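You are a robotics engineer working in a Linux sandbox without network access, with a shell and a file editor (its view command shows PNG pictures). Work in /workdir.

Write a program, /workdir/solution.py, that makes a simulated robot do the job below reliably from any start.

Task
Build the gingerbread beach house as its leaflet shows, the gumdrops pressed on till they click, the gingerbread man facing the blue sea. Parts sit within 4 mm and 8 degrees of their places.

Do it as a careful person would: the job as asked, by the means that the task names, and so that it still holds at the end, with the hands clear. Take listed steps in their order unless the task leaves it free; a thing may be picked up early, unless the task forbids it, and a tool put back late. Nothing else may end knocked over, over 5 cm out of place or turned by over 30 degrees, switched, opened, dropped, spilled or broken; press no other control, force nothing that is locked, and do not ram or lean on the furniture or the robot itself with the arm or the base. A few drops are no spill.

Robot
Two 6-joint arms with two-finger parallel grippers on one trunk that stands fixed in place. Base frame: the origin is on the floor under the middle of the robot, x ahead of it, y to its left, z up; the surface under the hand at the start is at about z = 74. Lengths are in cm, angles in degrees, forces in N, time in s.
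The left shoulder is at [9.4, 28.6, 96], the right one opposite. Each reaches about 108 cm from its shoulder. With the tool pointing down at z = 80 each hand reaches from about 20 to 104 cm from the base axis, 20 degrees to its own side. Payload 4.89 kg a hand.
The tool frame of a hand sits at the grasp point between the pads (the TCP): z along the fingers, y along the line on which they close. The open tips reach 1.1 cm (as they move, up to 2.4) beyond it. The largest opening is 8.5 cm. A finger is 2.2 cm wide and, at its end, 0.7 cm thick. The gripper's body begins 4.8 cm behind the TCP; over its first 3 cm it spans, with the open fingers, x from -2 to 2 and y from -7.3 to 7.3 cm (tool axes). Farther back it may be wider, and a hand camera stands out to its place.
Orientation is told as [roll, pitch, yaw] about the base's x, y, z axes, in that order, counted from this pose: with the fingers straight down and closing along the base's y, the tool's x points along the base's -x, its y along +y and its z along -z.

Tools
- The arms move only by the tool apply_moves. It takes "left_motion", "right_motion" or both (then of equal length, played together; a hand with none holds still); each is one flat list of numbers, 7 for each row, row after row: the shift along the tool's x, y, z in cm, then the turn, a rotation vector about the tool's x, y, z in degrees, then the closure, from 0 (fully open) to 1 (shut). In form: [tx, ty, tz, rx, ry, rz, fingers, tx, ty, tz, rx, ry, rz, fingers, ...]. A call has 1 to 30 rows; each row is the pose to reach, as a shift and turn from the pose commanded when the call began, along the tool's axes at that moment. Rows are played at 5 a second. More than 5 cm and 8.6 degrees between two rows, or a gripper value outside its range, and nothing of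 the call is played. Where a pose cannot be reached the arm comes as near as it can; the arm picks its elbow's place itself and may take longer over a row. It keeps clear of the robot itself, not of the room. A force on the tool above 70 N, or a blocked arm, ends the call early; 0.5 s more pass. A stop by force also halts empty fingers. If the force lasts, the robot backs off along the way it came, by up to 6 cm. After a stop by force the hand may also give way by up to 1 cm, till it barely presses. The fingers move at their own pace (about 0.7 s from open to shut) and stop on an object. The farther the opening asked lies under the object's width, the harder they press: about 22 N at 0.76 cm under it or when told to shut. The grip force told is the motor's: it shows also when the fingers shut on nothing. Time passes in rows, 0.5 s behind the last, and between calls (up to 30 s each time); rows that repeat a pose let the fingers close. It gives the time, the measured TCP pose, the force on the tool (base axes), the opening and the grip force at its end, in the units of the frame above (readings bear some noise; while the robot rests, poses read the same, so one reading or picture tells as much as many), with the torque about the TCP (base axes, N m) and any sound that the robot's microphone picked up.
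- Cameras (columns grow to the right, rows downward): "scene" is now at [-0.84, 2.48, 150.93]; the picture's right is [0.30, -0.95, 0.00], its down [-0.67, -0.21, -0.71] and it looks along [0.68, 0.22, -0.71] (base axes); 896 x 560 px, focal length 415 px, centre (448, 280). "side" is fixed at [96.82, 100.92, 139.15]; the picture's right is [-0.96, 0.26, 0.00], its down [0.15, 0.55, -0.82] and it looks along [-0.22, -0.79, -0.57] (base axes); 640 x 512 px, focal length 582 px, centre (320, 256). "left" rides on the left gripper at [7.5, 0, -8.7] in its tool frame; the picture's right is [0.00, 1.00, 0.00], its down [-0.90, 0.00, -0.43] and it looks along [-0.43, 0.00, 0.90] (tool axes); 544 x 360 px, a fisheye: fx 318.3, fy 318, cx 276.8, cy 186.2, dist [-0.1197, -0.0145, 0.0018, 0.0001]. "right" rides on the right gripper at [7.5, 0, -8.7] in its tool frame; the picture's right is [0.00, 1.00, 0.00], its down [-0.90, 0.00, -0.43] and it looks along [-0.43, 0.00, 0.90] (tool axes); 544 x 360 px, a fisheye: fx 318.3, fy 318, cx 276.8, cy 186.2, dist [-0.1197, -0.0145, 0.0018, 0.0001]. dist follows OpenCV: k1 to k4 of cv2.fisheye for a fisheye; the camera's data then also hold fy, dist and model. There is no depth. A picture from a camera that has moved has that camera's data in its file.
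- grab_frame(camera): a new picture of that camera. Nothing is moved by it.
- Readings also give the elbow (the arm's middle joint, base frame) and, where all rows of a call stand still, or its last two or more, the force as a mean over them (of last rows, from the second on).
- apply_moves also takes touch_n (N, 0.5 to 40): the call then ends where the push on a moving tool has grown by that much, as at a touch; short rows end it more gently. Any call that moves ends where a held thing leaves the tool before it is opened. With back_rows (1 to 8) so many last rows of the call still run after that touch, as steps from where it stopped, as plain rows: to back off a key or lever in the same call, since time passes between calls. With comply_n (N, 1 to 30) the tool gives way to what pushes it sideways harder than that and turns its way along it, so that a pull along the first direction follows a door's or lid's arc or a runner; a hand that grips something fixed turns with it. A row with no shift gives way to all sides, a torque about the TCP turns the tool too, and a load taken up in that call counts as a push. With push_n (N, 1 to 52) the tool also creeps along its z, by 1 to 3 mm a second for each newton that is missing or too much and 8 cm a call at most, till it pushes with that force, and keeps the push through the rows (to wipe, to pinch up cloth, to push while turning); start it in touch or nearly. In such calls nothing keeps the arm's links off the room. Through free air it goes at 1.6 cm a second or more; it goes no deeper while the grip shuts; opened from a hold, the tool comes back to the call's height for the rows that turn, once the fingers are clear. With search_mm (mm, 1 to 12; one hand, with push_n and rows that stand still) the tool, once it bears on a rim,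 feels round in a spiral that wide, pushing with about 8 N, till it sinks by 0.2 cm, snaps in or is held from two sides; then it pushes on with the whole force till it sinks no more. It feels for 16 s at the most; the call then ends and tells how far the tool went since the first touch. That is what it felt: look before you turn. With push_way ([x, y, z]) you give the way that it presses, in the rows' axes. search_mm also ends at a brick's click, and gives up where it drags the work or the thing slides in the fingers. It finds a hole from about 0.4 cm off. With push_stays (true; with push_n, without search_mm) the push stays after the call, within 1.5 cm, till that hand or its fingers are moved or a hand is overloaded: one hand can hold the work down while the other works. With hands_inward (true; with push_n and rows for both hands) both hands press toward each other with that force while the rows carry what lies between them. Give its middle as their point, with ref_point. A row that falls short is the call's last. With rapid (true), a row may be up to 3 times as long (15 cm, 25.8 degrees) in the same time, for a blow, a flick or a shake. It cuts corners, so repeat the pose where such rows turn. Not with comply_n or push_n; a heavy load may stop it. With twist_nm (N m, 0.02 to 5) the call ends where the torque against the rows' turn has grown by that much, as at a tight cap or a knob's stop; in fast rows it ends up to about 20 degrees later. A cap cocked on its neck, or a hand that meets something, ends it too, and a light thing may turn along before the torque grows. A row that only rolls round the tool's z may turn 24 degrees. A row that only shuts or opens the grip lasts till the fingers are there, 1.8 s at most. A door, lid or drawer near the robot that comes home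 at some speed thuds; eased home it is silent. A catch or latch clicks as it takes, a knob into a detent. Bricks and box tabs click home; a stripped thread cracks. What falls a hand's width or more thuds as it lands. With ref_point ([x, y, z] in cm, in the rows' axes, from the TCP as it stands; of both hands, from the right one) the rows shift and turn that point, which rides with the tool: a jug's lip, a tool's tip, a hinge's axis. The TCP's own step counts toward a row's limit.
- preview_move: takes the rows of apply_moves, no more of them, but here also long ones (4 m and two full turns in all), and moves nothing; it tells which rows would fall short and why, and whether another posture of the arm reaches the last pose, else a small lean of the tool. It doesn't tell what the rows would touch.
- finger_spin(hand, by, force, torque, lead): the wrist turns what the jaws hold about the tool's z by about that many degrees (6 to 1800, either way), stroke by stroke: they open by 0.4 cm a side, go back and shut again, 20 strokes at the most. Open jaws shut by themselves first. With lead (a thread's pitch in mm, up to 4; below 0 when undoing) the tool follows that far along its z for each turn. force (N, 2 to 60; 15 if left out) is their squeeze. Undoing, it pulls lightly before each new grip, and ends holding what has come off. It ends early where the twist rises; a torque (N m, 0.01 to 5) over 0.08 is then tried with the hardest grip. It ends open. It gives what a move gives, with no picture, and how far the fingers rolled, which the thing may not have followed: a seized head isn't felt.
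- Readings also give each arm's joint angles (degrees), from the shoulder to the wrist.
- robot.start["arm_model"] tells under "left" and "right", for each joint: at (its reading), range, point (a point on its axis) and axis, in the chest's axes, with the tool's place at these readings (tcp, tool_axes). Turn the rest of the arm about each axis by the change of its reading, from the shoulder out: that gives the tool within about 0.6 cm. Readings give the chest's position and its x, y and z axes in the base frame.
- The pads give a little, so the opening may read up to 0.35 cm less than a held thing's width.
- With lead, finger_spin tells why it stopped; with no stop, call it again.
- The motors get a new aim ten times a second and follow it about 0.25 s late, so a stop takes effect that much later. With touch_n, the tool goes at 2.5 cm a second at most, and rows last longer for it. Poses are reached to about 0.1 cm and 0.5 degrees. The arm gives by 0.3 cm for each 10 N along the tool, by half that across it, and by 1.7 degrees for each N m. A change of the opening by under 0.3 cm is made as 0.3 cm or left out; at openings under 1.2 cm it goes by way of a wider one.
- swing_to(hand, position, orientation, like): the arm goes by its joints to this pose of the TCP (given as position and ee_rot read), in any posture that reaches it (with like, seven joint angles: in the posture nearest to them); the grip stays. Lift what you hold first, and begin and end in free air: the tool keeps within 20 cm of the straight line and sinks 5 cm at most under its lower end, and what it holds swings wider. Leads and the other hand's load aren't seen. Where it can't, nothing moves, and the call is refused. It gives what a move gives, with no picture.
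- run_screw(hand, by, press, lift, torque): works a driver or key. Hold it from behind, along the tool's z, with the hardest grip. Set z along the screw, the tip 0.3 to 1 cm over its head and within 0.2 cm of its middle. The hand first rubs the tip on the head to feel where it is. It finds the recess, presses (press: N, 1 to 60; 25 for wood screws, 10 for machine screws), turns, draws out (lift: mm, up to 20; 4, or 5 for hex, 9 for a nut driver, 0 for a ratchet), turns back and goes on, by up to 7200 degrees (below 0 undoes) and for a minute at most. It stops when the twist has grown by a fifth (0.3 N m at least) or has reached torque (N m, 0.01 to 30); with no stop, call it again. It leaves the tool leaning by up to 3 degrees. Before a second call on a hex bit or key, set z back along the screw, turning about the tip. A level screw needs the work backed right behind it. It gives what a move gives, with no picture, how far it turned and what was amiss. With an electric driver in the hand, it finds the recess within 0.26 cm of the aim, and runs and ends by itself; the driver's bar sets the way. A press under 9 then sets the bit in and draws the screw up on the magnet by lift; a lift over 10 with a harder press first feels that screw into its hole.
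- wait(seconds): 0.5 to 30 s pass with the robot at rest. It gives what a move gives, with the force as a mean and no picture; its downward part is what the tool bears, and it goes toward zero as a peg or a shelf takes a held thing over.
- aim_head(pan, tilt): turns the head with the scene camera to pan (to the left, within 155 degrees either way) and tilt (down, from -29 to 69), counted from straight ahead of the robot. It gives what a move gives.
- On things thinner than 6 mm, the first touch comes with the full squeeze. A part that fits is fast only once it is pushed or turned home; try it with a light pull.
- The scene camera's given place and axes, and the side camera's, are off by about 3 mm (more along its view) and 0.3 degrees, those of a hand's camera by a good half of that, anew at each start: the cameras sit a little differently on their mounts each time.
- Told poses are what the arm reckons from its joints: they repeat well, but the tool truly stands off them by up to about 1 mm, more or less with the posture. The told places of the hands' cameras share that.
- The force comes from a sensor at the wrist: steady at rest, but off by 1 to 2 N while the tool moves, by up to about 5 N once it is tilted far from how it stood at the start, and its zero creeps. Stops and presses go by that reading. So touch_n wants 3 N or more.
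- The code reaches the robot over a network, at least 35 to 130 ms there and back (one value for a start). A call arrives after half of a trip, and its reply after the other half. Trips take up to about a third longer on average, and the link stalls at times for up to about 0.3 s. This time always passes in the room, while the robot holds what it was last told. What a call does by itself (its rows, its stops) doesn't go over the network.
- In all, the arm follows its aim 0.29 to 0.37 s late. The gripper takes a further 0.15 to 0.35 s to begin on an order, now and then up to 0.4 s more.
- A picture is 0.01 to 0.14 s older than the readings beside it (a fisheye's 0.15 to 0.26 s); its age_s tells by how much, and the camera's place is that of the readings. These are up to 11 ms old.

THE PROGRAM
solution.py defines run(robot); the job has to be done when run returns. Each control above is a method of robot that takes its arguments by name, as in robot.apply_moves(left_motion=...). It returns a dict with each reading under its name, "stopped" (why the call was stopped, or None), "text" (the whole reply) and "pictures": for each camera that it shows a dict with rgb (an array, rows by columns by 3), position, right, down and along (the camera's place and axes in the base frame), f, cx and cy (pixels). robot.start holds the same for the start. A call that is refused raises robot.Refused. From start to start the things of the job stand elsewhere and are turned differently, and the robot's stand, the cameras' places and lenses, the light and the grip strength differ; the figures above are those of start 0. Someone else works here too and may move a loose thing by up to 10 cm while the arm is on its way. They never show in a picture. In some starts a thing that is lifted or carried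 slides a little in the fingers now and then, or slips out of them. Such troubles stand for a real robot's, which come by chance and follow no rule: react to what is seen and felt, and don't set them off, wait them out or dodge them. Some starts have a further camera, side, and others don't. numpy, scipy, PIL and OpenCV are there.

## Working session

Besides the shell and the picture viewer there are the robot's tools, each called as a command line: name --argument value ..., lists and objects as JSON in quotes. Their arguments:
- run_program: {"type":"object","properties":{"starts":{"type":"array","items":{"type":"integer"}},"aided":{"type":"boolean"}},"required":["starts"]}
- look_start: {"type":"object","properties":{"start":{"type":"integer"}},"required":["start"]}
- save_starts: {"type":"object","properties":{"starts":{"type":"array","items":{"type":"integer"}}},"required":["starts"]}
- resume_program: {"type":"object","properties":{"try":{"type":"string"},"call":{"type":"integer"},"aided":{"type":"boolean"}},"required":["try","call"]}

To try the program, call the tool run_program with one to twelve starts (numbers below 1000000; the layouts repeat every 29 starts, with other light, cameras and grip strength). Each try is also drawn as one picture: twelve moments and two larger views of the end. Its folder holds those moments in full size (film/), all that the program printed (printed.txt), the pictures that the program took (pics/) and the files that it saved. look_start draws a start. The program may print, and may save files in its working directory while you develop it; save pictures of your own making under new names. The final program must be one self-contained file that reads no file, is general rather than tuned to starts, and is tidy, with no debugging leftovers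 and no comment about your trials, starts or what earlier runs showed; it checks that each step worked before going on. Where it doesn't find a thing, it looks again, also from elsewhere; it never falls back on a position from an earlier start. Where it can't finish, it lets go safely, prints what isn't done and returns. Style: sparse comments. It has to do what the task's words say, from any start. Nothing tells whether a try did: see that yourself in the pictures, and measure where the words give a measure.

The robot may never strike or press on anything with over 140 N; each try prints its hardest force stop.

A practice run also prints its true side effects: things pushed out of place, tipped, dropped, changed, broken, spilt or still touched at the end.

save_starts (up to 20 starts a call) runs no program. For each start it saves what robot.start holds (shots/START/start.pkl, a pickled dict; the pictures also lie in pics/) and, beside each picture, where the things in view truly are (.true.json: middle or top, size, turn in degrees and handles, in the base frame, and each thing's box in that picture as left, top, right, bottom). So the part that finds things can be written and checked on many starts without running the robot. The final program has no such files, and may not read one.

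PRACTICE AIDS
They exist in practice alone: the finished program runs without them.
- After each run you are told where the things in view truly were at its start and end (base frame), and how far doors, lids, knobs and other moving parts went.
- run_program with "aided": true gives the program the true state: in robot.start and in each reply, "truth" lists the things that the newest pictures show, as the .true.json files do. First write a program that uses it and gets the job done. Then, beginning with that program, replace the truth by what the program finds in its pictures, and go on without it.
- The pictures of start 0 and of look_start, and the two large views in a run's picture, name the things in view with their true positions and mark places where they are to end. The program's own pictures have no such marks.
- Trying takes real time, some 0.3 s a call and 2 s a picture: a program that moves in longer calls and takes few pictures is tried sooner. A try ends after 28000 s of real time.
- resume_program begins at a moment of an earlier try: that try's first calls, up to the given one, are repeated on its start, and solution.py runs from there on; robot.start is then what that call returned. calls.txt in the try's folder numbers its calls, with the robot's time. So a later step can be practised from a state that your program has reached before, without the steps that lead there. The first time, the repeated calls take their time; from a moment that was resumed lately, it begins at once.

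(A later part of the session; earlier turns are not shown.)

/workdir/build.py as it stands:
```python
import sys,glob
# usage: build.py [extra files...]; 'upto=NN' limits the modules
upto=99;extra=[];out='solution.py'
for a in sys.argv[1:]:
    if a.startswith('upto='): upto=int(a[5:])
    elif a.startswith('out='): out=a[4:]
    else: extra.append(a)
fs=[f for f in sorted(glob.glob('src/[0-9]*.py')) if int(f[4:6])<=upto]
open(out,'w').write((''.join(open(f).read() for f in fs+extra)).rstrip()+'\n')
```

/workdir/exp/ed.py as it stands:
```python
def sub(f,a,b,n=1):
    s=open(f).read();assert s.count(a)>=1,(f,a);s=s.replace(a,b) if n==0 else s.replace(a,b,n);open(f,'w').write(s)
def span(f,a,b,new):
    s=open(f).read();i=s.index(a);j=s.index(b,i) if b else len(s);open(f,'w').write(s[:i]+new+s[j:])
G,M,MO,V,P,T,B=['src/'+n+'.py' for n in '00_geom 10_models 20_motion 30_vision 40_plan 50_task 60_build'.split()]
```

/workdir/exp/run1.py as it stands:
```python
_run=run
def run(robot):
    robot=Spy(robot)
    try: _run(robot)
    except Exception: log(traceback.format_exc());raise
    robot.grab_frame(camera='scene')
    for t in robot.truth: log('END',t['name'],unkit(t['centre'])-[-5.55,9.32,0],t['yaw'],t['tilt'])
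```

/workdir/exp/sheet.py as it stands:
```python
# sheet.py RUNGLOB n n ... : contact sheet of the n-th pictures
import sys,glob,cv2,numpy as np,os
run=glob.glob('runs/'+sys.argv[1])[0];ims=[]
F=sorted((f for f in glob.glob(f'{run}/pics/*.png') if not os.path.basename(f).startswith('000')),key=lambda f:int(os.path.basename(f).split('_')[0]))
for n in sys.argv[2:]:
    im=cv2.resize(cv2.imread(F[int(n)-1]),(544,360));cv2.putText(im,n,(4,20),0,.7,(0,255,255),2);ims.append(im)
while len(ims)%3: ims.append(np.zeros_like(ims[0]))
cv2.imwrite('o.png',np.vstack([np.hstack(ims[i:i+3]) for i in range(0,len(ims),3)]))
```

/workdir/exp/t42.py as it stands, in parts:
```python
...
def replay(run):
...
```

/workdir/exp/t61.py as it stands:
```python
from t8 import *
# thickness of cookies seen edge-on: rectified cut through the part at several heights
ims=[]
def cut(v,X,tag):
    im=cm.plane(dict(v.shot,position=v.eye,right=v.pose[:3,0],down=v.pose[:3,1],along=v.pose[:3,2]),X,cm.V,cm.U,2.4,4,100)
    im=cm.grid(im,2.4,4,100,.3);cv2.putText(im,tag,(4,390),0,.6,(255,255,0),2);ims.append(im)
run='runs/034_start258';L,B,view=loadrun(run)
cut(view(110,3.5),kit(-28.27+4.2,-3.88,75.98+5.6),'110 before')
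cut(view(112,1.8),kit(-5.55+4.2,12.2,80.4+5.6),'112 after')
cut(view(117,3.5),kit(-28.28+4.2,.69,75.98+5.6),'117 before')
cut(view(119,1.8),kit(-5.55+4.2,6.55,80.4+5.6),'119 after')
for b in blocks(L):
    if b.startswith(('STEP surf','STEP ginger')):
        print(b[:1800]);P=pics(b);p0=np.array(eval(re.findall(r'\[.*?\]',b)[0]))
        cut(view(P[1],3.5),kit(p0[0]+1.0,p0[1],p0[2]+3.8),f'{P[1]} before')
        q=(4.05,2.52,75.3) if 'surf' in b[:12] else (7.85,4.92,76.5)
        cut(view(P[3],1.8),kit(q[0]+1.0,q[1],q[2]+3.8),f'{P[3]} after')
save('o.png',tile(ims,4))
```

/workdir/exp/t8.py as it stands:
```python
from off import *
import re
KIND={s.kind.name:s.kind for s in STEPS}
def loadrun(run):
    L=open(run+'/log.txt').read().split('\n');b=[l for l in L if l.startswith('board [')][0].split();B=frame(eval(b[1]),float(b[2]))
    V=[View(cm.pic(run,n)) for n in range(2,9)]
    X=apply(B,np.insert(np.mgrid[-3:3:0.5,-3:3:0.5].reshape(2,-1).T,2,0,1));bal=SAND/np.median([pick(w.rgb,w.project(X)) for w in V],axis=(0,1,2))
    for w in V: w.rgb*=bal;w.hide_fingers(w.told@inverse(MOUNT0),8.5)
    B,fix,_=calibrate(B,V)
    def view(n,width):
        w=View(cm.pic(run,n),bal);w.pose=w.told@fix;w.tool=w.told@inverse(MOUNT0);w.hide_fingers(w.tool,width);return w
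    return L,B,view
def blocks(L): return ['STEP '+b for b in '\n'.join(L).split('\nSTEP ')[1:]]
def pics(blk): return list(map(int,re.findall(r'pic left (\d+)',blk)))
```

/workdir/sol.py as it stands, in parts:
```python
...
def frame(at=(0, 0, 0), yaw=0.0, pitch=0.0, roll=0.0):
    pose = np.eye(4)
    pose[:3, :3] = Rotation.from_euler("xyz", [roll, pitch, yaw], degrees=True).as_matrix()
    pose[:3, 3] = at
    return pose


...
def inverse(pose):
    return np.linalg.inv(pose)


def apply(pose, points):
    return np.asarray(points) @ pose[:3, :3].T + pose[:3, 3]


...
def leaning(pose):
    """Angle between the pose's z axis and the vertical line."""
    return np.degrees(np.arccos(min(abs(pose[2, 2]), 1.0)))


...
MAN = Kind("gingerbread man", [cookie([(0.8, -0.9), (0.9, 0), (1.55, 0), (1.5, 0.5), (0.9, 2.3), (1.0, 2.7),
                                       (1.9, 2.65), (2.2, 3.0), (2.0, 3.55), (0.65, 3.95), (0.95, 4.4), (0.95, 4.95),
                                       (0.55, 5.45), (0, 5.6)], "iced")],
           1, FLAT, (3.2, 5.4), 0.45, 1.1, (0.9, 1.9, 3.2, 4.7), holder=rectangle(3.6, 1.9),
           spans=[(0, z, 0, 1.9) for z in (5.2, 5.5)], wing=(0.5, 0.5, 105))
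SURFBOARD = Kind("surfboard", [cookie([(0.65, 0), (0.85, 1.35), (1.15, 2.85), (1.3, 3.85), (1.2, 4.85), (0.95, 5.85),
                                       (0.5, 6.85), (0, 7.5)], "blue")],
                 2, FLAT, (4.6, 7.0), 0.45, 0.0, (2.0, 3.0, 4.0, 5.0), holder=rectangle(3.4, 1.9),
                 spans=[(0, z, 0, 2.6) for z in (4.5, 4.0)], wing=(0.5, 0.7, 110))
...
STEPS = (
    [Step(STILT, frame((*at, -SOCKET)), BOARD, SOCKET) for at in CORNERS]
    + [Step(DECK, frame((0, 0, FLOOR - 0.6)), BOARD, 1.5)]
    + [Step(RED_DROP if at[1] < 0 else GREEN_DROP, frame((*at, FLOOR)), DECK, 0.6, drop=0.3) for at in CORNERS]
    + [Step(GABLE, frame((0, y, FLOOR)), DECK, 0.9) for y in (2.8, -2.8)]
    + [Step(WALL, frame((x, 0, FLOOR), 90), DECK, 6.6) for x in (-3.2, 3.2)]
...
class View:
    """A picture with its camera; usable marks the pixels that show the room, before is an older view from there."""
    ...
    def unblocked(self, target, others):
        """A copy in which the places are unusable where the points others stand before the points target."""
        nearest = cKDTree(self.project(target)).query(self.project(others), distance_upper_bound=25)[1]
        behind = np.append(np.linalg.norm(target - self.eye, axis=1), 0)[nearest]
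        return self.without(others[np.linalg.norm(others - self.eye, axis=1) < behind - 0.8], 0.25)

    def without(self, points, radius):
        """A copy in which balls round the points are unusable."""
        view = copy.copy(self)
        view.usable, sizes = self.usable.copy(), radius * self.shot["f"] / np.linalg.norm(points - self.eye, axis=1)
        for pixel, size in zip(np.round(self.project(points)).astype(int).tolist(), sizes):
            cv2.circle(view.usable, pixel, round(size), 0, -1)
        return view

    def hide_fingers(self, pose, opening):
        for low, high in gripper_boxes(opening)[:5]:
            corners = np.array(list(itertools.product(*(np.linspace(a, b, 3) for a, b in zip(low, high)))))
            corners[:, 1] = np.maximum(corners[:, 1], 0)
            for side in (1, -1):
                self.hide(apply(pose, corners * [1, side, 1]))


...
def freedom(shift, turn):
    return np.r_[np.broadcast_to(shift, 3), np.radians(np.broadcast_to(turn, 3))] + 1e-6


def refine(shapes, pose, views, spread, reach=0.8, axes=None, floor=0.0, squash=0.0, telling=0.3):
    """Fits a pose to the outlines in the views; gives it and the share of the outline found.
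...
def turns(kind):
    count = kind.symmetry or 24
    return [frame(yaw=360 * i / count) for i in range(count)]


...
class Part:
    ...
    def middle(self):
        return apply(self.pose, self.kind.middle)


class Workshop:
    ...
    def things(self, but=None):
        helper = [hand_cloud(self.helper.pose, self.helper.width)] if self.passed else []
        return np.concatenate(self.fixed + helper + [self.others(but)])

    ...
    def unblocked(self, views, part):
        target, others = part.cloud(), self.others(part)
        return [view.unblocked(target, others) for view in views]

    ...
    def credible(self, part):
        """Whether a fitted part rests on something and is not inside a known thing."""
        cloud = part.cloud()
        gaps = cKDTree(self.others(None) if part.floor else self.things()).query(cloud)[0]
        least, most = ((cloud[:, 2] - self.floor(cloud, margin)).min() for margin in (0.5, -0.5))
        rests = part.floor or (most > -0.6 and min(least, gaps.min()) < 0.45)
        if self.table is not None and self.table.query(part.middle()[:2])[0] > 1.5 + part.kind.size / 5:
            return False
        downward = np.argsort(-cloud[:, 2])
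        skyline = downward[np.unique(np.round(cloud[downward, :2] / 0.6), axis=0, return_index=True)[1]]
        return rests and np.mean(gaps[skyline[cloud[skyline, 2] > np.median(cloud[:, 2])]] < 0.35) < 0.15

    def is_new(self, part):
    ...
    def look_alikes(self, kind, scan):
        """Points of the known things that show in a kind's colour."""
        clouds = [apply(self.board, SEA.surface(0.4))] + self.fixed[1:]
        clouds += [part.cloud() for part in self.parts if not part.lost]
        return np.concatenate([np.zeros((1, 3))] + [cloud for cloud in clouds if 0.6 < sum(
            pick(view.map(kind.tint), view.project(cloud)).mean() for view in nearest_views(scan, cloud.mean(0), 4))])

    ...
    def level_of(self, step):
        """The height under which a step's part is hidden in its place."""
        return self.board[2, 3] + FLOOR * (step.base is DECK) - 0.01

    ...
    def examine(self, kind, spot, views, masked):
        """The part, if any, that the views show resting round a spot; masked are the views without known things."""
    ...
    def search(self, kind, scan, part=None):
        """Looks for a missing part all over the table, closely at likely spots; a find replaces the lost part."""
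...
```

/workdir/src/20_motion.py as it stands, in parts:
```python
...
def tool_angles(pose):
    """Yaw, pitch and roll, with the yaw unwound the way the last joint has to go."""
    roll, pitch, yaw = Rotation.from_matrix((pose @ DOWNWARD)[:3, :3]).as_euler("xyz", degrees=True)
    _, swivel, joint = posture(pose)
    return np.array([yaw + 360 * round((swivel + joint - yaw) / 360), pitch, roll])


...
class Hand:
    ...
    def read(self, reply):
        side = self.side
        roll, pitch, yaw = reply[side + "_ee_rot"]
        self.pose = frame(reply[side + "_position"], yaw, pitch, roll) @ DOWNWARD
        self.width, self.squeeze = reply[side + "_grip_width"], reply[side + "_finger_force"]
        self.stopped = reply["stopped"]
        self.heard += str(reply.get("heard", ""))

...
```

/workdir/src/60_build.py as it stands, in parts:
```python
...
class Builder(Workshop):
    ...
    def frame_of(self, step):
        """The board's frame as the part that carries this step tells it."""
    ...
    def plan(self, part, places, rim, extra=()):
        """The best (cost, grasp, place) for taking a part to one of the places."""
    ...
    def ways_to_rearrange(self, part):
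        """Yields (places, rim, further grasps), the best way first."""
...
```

```bash
cd /workdir && cat exp/r.sh exp/t42.py exp/t50.py; cat common.py | head -60; cat runs/033_start256/printed.txt; ls runs/033_start256/pics | tail -40 | tr '\n' ' '
```

```text
#!/bin/bash
cd /workdir; f=$1; shift; PYTHONPATH=/workdir:/workdir/exp:$PYTHONPATH python3 exp/$f.py "$@"
# replay of find_board + survey from the recorded pictures: t42 MODULE RUNS...
import sys,importlib,pickle,time,glob;sys.path.insert(0,'/workdir')
import numpy as np, common as cm
S=importlib.import_module(sys.argv[1]);S.unkit=cm.unkit
import os
def lg(*a):
    if os.environ.get('V'): print(*[np.round(x,2) if isinstance(x,(np.ndarray,float)) else x for x in a])
S.log=lg
MOUNT0=S.frame((7.51,0,-8.75));MOUNT0[:3,:3]=np.array([[0,1,0],[-.9026,0,-.4305],[-.4305,0,.9026]]).T
class Done(Exception): pass
def replay(run):
    b=S.Builder.__new__(S.Builder);n=[0]
    class R:
        def grab_frame(s,camera): n[0]+=1;return {'pictures':{camera:cm.pic(run,n[0])}}
    class H:
        width=8.5
        def move(s,*a,**k): pass
    b.robot=R();b.hand=b.helper=H();b.mount=MOUNT0;b.fix=np.eye(4);b.balance=1.0;b.ground=74.9
    b.board=b.mat=b.table=b.held=b.passed=None;b.snags=[];b.parts=[];b.fixed=[np.zeros((1,3))];b.clutter=np.zeros((0,3));b.stale=False;b.first_scan=[];b.rescan=[]
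    b.travel=lambda *a:None;b.look_from=lambda *a:b.snap()
    b.survey(b.find_board());return b
if __name__=='__main__':
  res={}
  for run in sys.argv[2:]:
    t=time.time()
    try: b=replay(run)
    except Exception as e: print(run,'EXC',repr(e));continue
    print(run[5:],len(b.parts),round(time.time()-t),len(b.clutter),np.round(b.mat_frame()[1:]).astype(int).tolist(),' '.join(f"{p.kind.name[:2]}{p.share:.2f}"+(f'/{np.degrees(np.arccos(p.pose[2,2])):.0f}' if p.pose[2,2]<.998 else '') for p in b.parts).replace('0.','.'),flush=True)
    pickle.dump([(p.kind.name,p.pose,p.share) for p in b.parts],open(f'exp/sv_{sys.argv[1]}_{run[5:]}.pkl','wb'))
# replay of recorded searches with the real search(): t50 RUN "(n,..)"
from eps import *
import t33
def initial(run):
    L=open(run+'/log.txt').read().split('\n');C=[]
    b=restore(sorted(glob.glob(run+'/state*.pkl'))[0])
    for l in L:
        if l.startswith('found '):
            w=l.split();C.append(apply(frame(kit(*eval(w[-3])),float(w[-2])),K[' '.join(w[1:-4])].cloud))
    return [mk(b,run,n).without(np.concatenate(C),.4) for n in range(9,29)]
def load(run,e,first):
    b=restore(f"{run}/state{e['n']}.pkl");b.first_scan=first;b.rescan=[];b.fixed[0]=apply(b.board,BOARD.cloud)
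    b.snags=[s if isinstance(s,tuple) else (s,.4) for s in b.snags]
    return b
if __name__=='__main__':
  run=glob.glob('runs/'+sys.argv[1])[0];first=initial(run)
  for e in searches(run):
    if len(sys.argv)>2 and e['n'] not in eval(sys.argv[2]): continue
    b=load(run,e,first);kind=K[e['name']];t=time.time()
    scan=[mk(b,run,n) for n in e['scan']];G=[[mk(b,run,n) for n in g] for g in e['close']];calls=[]
    def look_at(spot,*a):
        i=len(calls)%6;calls.append(spot);g=min(G,key=lambda g:np.linalg.norm(aim(g)-spot))
        return g[i] if np.linalg.norm(aim(g)-spot)<5 else nearest_views(scan,spot,9)[::-1][i%max(len(nearest_views(scan,spot,9)),1)]
    b.look_at=look_at
    lost=[p for p in b.parts if p.lost and p.kind is kind];old=list(b.parts)
    b.search(kind,scan,lost[0] if lost else None);F=[p for p in b.parts if p not in old]
    d=lambda x:min([np.linalg.norm(unkit(x)-q[0]) for q in e['T']] or [-1])
    print(run[-3:],e['n'],kind.name,[q[2] for q in e['T']],'spots',[unkit(x)[:2].round().tolist() for x in calls[::6]],f'{time.time()-t:.0f}s',[(round(float(p.share),2),round(float(d(p.middle())),1),round(leaning(p.pose))) for p in F],end=' ',flush=True)
    if F:
        for p in b.parts:
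            if p.lost and p.kind is kind: p.kind=GREEN_DROP if kind is not GREEN_DROP else RED_DROP
        t33.plan(b,F[0])
    else: print()
import numpy as np, cv2, pickle, json, glob
def project(p,X):
    X=np.asarray(X,float)-np.asarray(p['position'])
    x=X@np.asarray(p['right']);y=X@np.asarray(p['down']);z=X@np.asarray(p['along'])
    if p.get('model')=='fisheye':
        r=np.hypot(x,y);t=np.arctan2(r,z);k=p['dist'];t2=t*t
        s=t*(1+t2*(k[0]+t2*(k[1]+t2*(k[2]+t2*k[3]))))/np.maximum(r,1e-9)
        return np.stack([p['f']*x*s+p['cx'],p['fy']*y*s+p['cy']],-1)
    return np.stack([p['f']*x/z+p['cx'],p['f']*y/z+p['cy']],-1)
def ortho(p,c,yaw,w,h,z,res):
    a=np.radians(yaw);u=np.array([np.cos(a),np.sin(a),0]);v=np.array([-np.sin(a),np.cos(a),0])
    i,j=np.meshgrid(np.arange(int(w*res)),np.arange(int(h*res)))
    X=np.array([c[0],c[1],z])+((i+.5)/res-w/2)[...,None]*u+(h/2-(j+.5)/res)[...,None]*v
    m=project(p,X).astype(np.float32)
    return cv2.remap(p['rgb'],m[...,0],m[...,1],cv2.INTER_CUBIC)
def start(s): return pickle.load(open(f'shots/{s}/start.pkl','rb'))
def save(n,im): cv2.imwrite(n,im[...,::-1])
from scipy.spatial.transform import Rotation as Rot
R0=np.diag([-1.,1,-1])
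def rot(v): return Rot.from_rotvec(np.asarray(v,float),degrees=True).as_matrix()
def rotvec(R): return Rot.from_matrix(R).as_rotvec(degrees=True)
def rz(a): return rot([0,0,a])
def tool(yaw,tilt=0): return rz(yaw)@rot([0,-tilt,0])@R0
def kit(u,v,z):
    k=np.sqrt(.5);return np.array([80-k*u+k*v,25-k*u-k*v,z])
def unkit(X):
    k=np.sqrt(.5);X=np.asarray(X,float);return np.stack([-k*(X[...,0]-80)-k*(X[...,1]-25),k*(X[...,0]-80)-k*(X[...,1]-25),X[...,2]],-1)
def camR(p):
    M=np.stack([p['right'],p['down'],p['along']],1);U,_,V=np.linalg.svd(M);return U@V
def plane(p,o,a,b,w,h,res):
    i,j=np.meshgrid(np.arange(int(w*res)),np.arange(int(h*res)))
    X=np.asarray(o,float)+((i+.5)/res-w/2)[...,None]*np.asarray(a)+(h/2-(j+.5)/res)[...,None]*np.asarray(b)
    m=project(p,X).astype(np.float32)
    return cv2.remap(np.ascontiguousarray(p['rgb']),m[...,0],m[...,1],cv2.INTER_CUBIC)
def grid(im,w,h,res,step=1.0):
    im=im.copy();o=im.copy()
    for x in np.arange(-np.floor(w/2/step)*step,w/2,step):
        c=int(round((x+w/2)*res));cv2.line(o,(c,0),(c,im.shape[0]),(0,255,255),1);cv2.putText(im,f'{x:g}',(c+2,12),0,.4,(255,0,255),1)
    for y in np.arange(-np.floor(h/2/step)*step,h/2,step):
        c=int(round((h/2-y)*res));cv2.line(o,(0,c),(im.shape[1],c),(0,255,255),1);cv2.putText(im,f'{y:g}',(2,c-2),0,.4,(255,0,255),1)
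    return cv2.addWeighted(im,.7,o,.3,0)
def corr(p,c):
    R=camR(p);q=dict(p);q['position']=p['position']+R@c[:3];R=R@rot(c[3:6]);q['right'],q['down'],q['along']=R.T;return q
U=kit(1,0,0)-kit(0,0,0);V=kit(0,1,0)-kit(0,0,0);Z=np.array([0,0,1.])
def load(run,cam='left',skip=True):
    out=[]
    for f in sorted(glob.glob(f'{run}/pics/*_{cam}.json')):
        if skip and f.split('/')[-1].startswith('000_'): continue
        p={k:(np.array(v) if isinstance(v,list) else v) for k,v in json.load(open(f)).items()}
        p['rgb']=cv2.imread(f[:-5]+'.png')[...,::-1].copy();p['file']=f;out.append(p)
    return out
def tile(ims,n):
    ims=list(ims);ims+=[np.zeros_like(ims[0])]*(-len(ims)%n)
    return np.vstack([np.hstack(ims[i:i+n]) for i in range(0,len(ims),n)])
def picfile(run,n):
    f=[x for x in sorted(glob.glob(f'{run}/pics/*.png'),key=lambda x:int(x.split('/')[-1].split('_')[0])) if not x.split('/')[-1].startswith('000_')]
    return f[n-1]
def pic(run,n):
    f=picfile(run,n);p={k:(np.array(v) if isinstance(v,list) else v) for k,v in json.load(open(f[:-4]+'.json')).items()}
    p['rgb']=cv2.imread(f)[...,::-1].copy();p['file']=f;return p
Trying again: the stilt left the fingers.
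Trying again: the stilt did not go into its place.
Trying again: the stilt did not go into its place.
Trying again: the stilt did not go into its place.
Trying again: the stilt did not go into its place.
Trying again: the stilt did not go into its place.
Trying again: the surfboard left the fingers.
Stopped: the surfboard is nowhere to be seen.
Not done: surfboard.
929_left.json 929_left.png 931_left.json 931_left.png 933_left.json 933_left.png 935_left.json 935_left.png 937_left.json 937_left.png 939_left.json 939_left.png 941_left.json 941_left.png 943_left.json 943_left.png 949_left.json 949_left.png 963_left.json 963_left.png 965_left.json 965_left.png 971_left.json 971_left.png 977_left.json 977_left.png 979_left.json 979_left.png 981_left.json 981_left.png 983_left.json 983_left.png 989_left.json 989_left.png 995_left.json 995_left.png 997_left.json 997_left.png 999_left.json 999_left.png 
```

```bash
cd /workdir && export OMP_NUM_THREADS=1 && python3 build.py out=sol.py && cat > exp/t60.py <<'E'
# 033_256: replay of the search for the leaning surfboard
import sys;sys.argv=['x','sol']
import t42,common as cm,numpy as np,os,pickle
from sol import *
import sol
run='runs/033_start256'
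b=t42.replay(run)
used=[]
for step in STEPS[:-1]:
    p=[p for p in b.parts if p.kind is step.kind and not p.step][0]
    p.step=step;p.pose=p.place=b.board@step.place;p.floor=b.level_of(step);p.share=.8
surf=[p for p in b.parts if p.kind is SURFBOARD][0];surf.lost=True
def mk(n):
    v=View(cm.pic(run,n),b.balance);v.pose=v.told@b.fix;v.hide_fingers(v.told@inverse(b.mount),8.5);return v
scan=[mk(n) for n in range(359,379)];close=[mk(n) for n in range(379,385)]
calls=[]
def look_at(spot,*a):
    calls.append(spot);print('look',np.round(apply(inverse(b.board),spot),1));return close[(len(calls)-1)%6]
b.look_at=look_at
os.environ['V']='1'
cr=b.credible
def credible(p):
    ok=cr(p)
    if p.share>.3: print('   cand',round(p.share,2),np.round(apply(inverse(b.board),p.middle()),1),round(leaning(p.pose)),ok)
    return ok
b.credible=credible
b.search(SURFBOARD,scan,surf)
E
exp/r.sh t60 2>&1 | tail -50
```

```text
look [11.9 -5.2  3.8]
look [11.9 -5.2  3.8]
   cand 0.3 [11.6 -5.4  3.6] 68 True
   cand 0.77 [11.7 -4.9  2.8] 46 False
   cand 0.78 [11.7 -4.9  2.8] 45 False
   cand 0.77 [11.7 -4.9  2.8] 46 False
sightings surfboard [(0.0, 0.28, 21), (0.0, 0.27, 0), (0.0, 0.3, 68), (0.0, 0.17, 93)]
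look [16.6 13.9  5.3]
look [16.6 13.9  5.3]
look [16.6 13.9  5.3]
look [16.6 13.9  5.3]
look [16.6 13.9  5.3]
look [16.6 13.9  5.3]
   cand 0.48 [18.5 19.1 -1.5] 66 False
   cand 0.38 [18.5 18.9 -1.2] 75 True
   cand 0.39 [17.7 18.  -0.3] 75 False
   cand 0.41 [16.5 17.7  0.1] 38 True
   cand 0.44 [17.8 18.6 -0.9] 64 True
   cand 0.43 [16.7 18.3 -0.7] 49 False
   cand 0.4 [18.  17.9 -0.2] 59 True
sightings surfboard [(0.01, 0.44, 116), (0.01, 0.41, 142), (0.01, 0.4, 59), (0.01, 0.38, 75)]
new? 0.38 0.34 [12.25 27.89 75.72]
new? 0.36 0.34 [10.91 27.05 76.63]
new? 0.37 0.33 [12.47 27.2  76.33]
new? 0.35 0.29 [12.98 28.22 75.34]
look [-0.2 13.6  5.7]
look [-0.2 13.6  5.7]
look [-0.2 13.6  5.7]
look [-0.2 13.6  5.7]
look [-0.2 13.6  5.7]
look [-0.2 13.6  5.7]
sightings surfboard []
look [44.2  9.1  0.2]
look [44.2  9.1  0.2]
look [44.2  9.1  0.2]
look [44.2  9.1  0.2]
look [44.2  9.1  0.2]
look [44.2  9.1  0.2]
   cand 0.46 [45.3 10.6 -1.2] 87 False
   cand 0.42 [45.7 11.4 -2. ] 90 False
   cand 0.32 [42.7 12.2  2.1] 0 True
   cand 0.31 [45.9 10.4 -1.3] 78 False
   cand 0.35 [45.9 10.6 -1.7] 87 False
   cand 0.33 [46.  10.4 -1.3] 72 False
   cand 0.42 [46.  10.3 -1.4] 81 False
   cand 0.36 [48.2 10.1 -1.5] 82 False
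   cand 0.34 [46.6 10.8 -1.4] 76 False
   cand 0.34 [47.8 10.1 -1.6] 82 False
   cand 0.32 [49.5 10.4 -1.6] 83 False
sightings surfboard [(0.0, 0.32, 0)]
```

```bash
cd /workdir && python3 exp/sheet.py '033*256' 379 380 381 382 383 384
```

```text
(no output)
```

View /workdir/o.png

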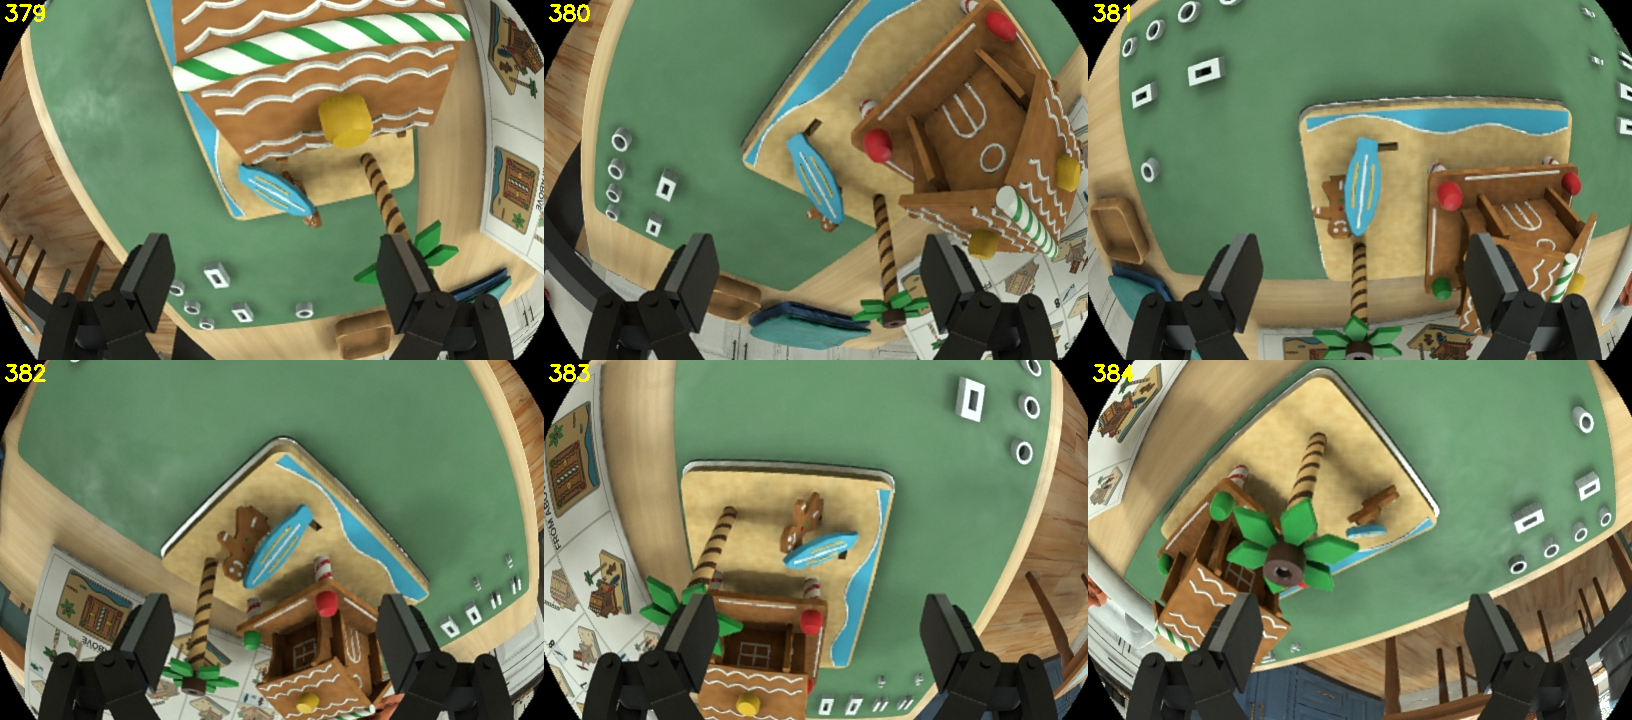

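```bash
cd /workdir && export OMP_NUM_THREADS=1 && python3 - <<'E'
s=open('exp/t60.py').read()
s=s.replace("    if p.share>.3: print(","""    if p.share>.6:
        cloud=p.cloud();gaps=cKDTree(b.things()).query(cloud)[0];down=np.argsort(-cloud[:,2]);sky=down[np.unique(np.round(cloud[down,:2]/.6),axis=0,return_index=True)[1]]
        print('      ',gaps.min(),np.mean(gaps[sky[cloud[sky,2]>np.median(cloud[:,2])]]<.35),np.mean(gaps<.35),cloud[:,2].min(),b.table.query(p.middle()[:2])[0]);pickle.dump(p.pose,open('exp/surf256.pkl','wb'))
        man=[q for q in b.parts if q.kind is MAN][0]
        print('   man',refine(MAN.shapes,man.pose,b.unblocked(close,man),freedom(.4,5),.5,frame(man.middle()),man.floor)[1],np.round(inverse(man.pose)@refine(MAN.shapes,man.pose,b.unblocked(close,man),freedom(.4,5),.5,frame(man.middle()),man.floor)[0],2))
    if p.share>.3: print(""").replace("b.search(SURFBOARD,scan,surf)","alike=b.look_alikes(SURFBOARD,scan);b.rescan=scan;b.examine(SURFBOARD,apply(b.board,(11.9,-5.2,3.8)),close,[v.without(alike,.35) for v in close])")
open('exp/t61.py','w').write(s)
E
exp/r.sh t61 2>&1 | tail -30
```

```text
   cand 0.31 [10.6 -5.9  3.8] 26 True
       0.04342002821595124 0.25 0.22185430463576158 76.44045397326701 0.47368462855760773
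   man 0.21953390826185326 [[ 1.    0.01 -0.01  0.02]
 [-0.01  1.   -0.04  0.35]
 [ 0.01  0.04  1.    0.24]
 [ 0.    0.    0.    1.  ]]
   cand 0.78 [11.7 -4.9  2.8] 45 False
   cand 0.56 [11.8 -5.1  2.5] 42 False
sightings surfboard [(0.0, 0.31, 26), (0.0, 0.19, 0), (0.0, 0.17, 97)]
```

```bash
cd /workdir && cat exp/pick.py exp/drop.py; PYTHONPATH=exp python3 - <<'E'
from ed import *
sub(T,"""        return rests and np.mean(gaps[skyline[cloud[skyline, 2] > np.median(cloud[:, 2])]] < 0.35) < 0.15
""","""        overlap = np.mean(gaps[skyline[cloud[skyline, 2] > np.median(cloud[:, 2])]] < 0.35)
        return rests and overlap < (0.4 if part.share > 0.7 else 0.15)
""")
E
export OMP_NUM_THREADS=1; python3 build.py out=sol.py; cat exp/t33.py | head -40
```

```text
PICK=lambda r:[int(r.integers(0,4)),int(r.integers(5,9)),int(r.integers(9,13)),int(r.choice([4,13,14,15,17])),int(r.choice([16,18,19]))]


# dev harness: lets chosen parts fall once per step
_state={'done':set(),'rng':None,'step':None,'n':0}
_go=Builder.go
def _go2(self,poses,**o):
    st=_state['step']
    if not(self.held and st is not None and st not in _state['done'] and _state['want'](STEPS.index(st)) and self.held.kind is st.kind): return _go(self,poses,**o)
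    rng=_state['rng'];lift=_state['n']==0;_state['n']+=1
    if lift and rng.random()<.6: return _go(self,poses,**o)
    _state['done'].add(st);hand=self.hand;keep=hand.opening
    k=int(rng.integers(max(len(poses)-5,0),len(poses))) if lift else int(rng.integers(0,min(5,len(poses)) if rng.random()<.6 else max(len(poses)-2,1)))
    poses=poses+[poses[-1]]*3
    if k>20: hand.follow(poses[:k-20]);poses=poses[k-20:];k=20
    wide=max(self.grasp.width+.45,1.25);rows=[]
    for i,p in enumerate(poses[:k+4]):
        s=inverse(hand.pose)@p
        rows+=[*map(float,s[:3,3]),*map(float,rotation_vector(s)),float(1-(keep if i<k else wide)/8.5)]
    hand.read(self.robot.apply_moves(left_motion=rows));hand.opening=wide
    log('DROPPED',self.held.kind.name,'lift'*lift,k,len(poses),unkit(hand.pose[:3,3]))
    self.robot.wait(seconds=1.5)
    self.robot.grab_frame(camera='scene')
    for t in self.robot.truth:
        if self.held.kind.name.split()[-1] in t['name']: log('  truth',t['name'],unkit(t['centre']),t['yaw'],t['tilt'])
    self.check_hold()
Builder.go=_go2
_carry=Builder.carry_out
def _carry_out(self,step):
    _state['step']=step;_state['n']=0
    try: _carry(self,step)
    except Trouble as why:
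        log('TROUBLE',why)
        if step.kind in (STILT,DECK): raise
        with suppress(Setback,Trouble): self.recover()
        if self.held or self.passed: raise
        for p in list(self.parts):
            if p.lost: self.parts.remove(p)
        skip=[step]+[s for s in STEPS if (step.kind is GABLE and s.kind in (WALL,ROOF,RIDGE)) or (step.kind is ROOF and s.kind is RIDGE) or (step.kind is TRUNK and s.kind is PALM)]
        _state['skip']+=skip
Builder.carry_out=_carry_out
_open=Builder.open_steps
Builder.open_steps=lambda self:[s for s in _open(self) if s not in _state['skip']]
_run0=run
def run(robot):
    seed=int(robot.start['pictures']['scene']['rgb'].astype(np.int64).sum()%100003)
    rng=_state['rng']=np.random.default_rng(seed);_state['skip']=[]
    chosen=set(PICK(rng));log('HARNESS',sorted(chosen))
    _state['want']=lambda i:i in chosen
    _run0(robot)
# replay: search offline (close views = nearest recorded group), then plan the rearrangement
from eps import *
class Done(Exception): pass
def newholders(b):
    b.fixed=b.fixed[:1]+[apply(p.home,p.kind.holder) for p in b.parts if p.home is not None]
def replay(b,run,e,first):
    kind=K[e['name']];scan=[mk(b,run,n) for n in e['scan']];G=[[mk(b,run,n) for n in g] for g in e['close']];t=time.time()
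    b.first_scan=first;alike=b.look_alikes(kind,scan);spots=b.likely_spots(kind,scan,alike,True);t1=time.time()-t
    d=lambda x:min([np.linalg.norm(unkit(x)-q[0]) for q in e['T']] or [-1])
    g=min(G,key=lambda g:np.linalg.norm(aim(g)-spots[0]));views=(g if np.linalg.norm(aim(g)-spots[0])<5 else nearest_views(scan,spots[0],9)[3:])+nearest_views(scan,spots[0],3)
    F=b.examine(kind,spots[0],views,[v.without(alike,.35) for v in views])
    print(run[-3:],e['n'],kind.name,[q[2] for q in e['T']],'spots',[round(float(d(x)),1) for x in spots],f'{t1:.0f}s',[(round(float(p.share),2),round(float(d(p.middle())),1),round(leaning(p.pose))) for p in F],end=' ',flush=True)
    return F
def plan(b,p):
    t=time.time();b.parts=[q for q in b.parts if not(q.lost and q.kind is p.kind)]+[p];st=[s for s in b.open_steps() if s.kind is p.kind][0]
    c,g,_=b.plan(p,[shifted(b.frame_of(st)@st.place,st.drop*UP)@u for u in turns(p.kind)],st.rim)
    if g: print('direct',round(c,1));return
    for i,(places,rim,extra) in enumerate(b.ways_to_rearrange(p)):
        c,g,pl=b.plan(p,places,rim,extra) if places else (0,None,None)
        if g: print('way',i,len(extra),'cost',round(c,1),'w',round(g.width,1),'drawback',round(g.drawback,1),tool_angles(p.pose@g.pose).round(),'>',tool_angles(pl@g.pose).round(),f'{time.time()-t:.0f}s');return
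    print('NO WAY',f'{time.time()-t:.0f}s')
def firstscan(run):
    b=restore(sorted(glob.glob(run+'/state*.pkl'))[0]);a=builder(int(run.split('start')[1]),True)
    return [mk(b,run,n).without(a.others(None),.4) for n in range(9,29)]
if __name__=='__main__':
    run=sys.argv[1];first=firstscan(run)
    for e in searches(run):
        if len(sys.argv)<3 or e['n'] in eval(sys.argv[2]):
            b=restore(f"{run}/state{e['n']}.pkl")
            if e['name']=='gable' and run<'runs/023':
                for p in b.parts: p.lost|=p.kind is GABLE and not p.step
            F=replay(b,run,e,first)
            if F: plan(b,F[0])
            else: print()
```

```bash
cd /workdir && export OMP_NUM_THREADS=1 && python3 - <<'E'
s=open('exp/t60.py').read()
s=s.replace("b.search(SURFBOARD,scan,surf)","""b.search(SURFBOARD,scan,surf)
p=b.parts[-1];st=STEPS[-1]
c,g,_=b.plan(p,[b.frame_of(st)@st.place@u for u in turns(p.kind)],st.rim)
print('direct',c,g and tool_angles(p.pose@g.pose))
for i,(places,rim,extra) in enumerate(b.ways_to_rearrange(p)):
    c,g,pl=b.plan(p,places,rim,extra) if places else (0,None,None)
    print('way',i,len(extra),c,g and (g.width,tool_angles(p.pose@g.pose).round()))
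""")
open('exp/t61.py','w').write(s)
E
exp/r.sh t61 2>&1 | tail -12
```

```text
look [11.7 -4.9  2.9]
   cand 0.77 [11.7 -4.9  2.8] 46 True
   cand 0.77 [11.7 -4.9  2.8] 45 True
sightings surfboard [(0.24, 0.77, 46), (0.17, 0.77, 45), (0.0, 0.27, 0), (0.0, 0.28, 21)]
new? 0.0 0.72 [ 6.11  4.46 79.33]
refound surfboard 0.77 [ 6.11  4.46 79.33] 27.65 45.52
direct inf None
way 0 0 inf None
way 1 0 inf None
way 2 1040 16.704432750563186 (np.float64(2.3963081370959998), array([-70.,  14.,   0.]))
way 3 1040 4.397885650322529 (np.float64(2.286315953727737), array([-50., -14.,   0.]))
way 4 1040 4.554643625025771 (np.float64(2.286315953727737), array([-50., -14.,   0.]))
```

```bash
cd /workdir && cat > exp/pick.py <<'E'


PICK=lambda r:[int(r.integers(0,4)),int(r.integers(9,11)),int(r.integers(11,13)),18,19]
E
python3 build.py exp/log.py exp/pick.py exp/drop.py exp/run1.py
```

```text
(no output)
```

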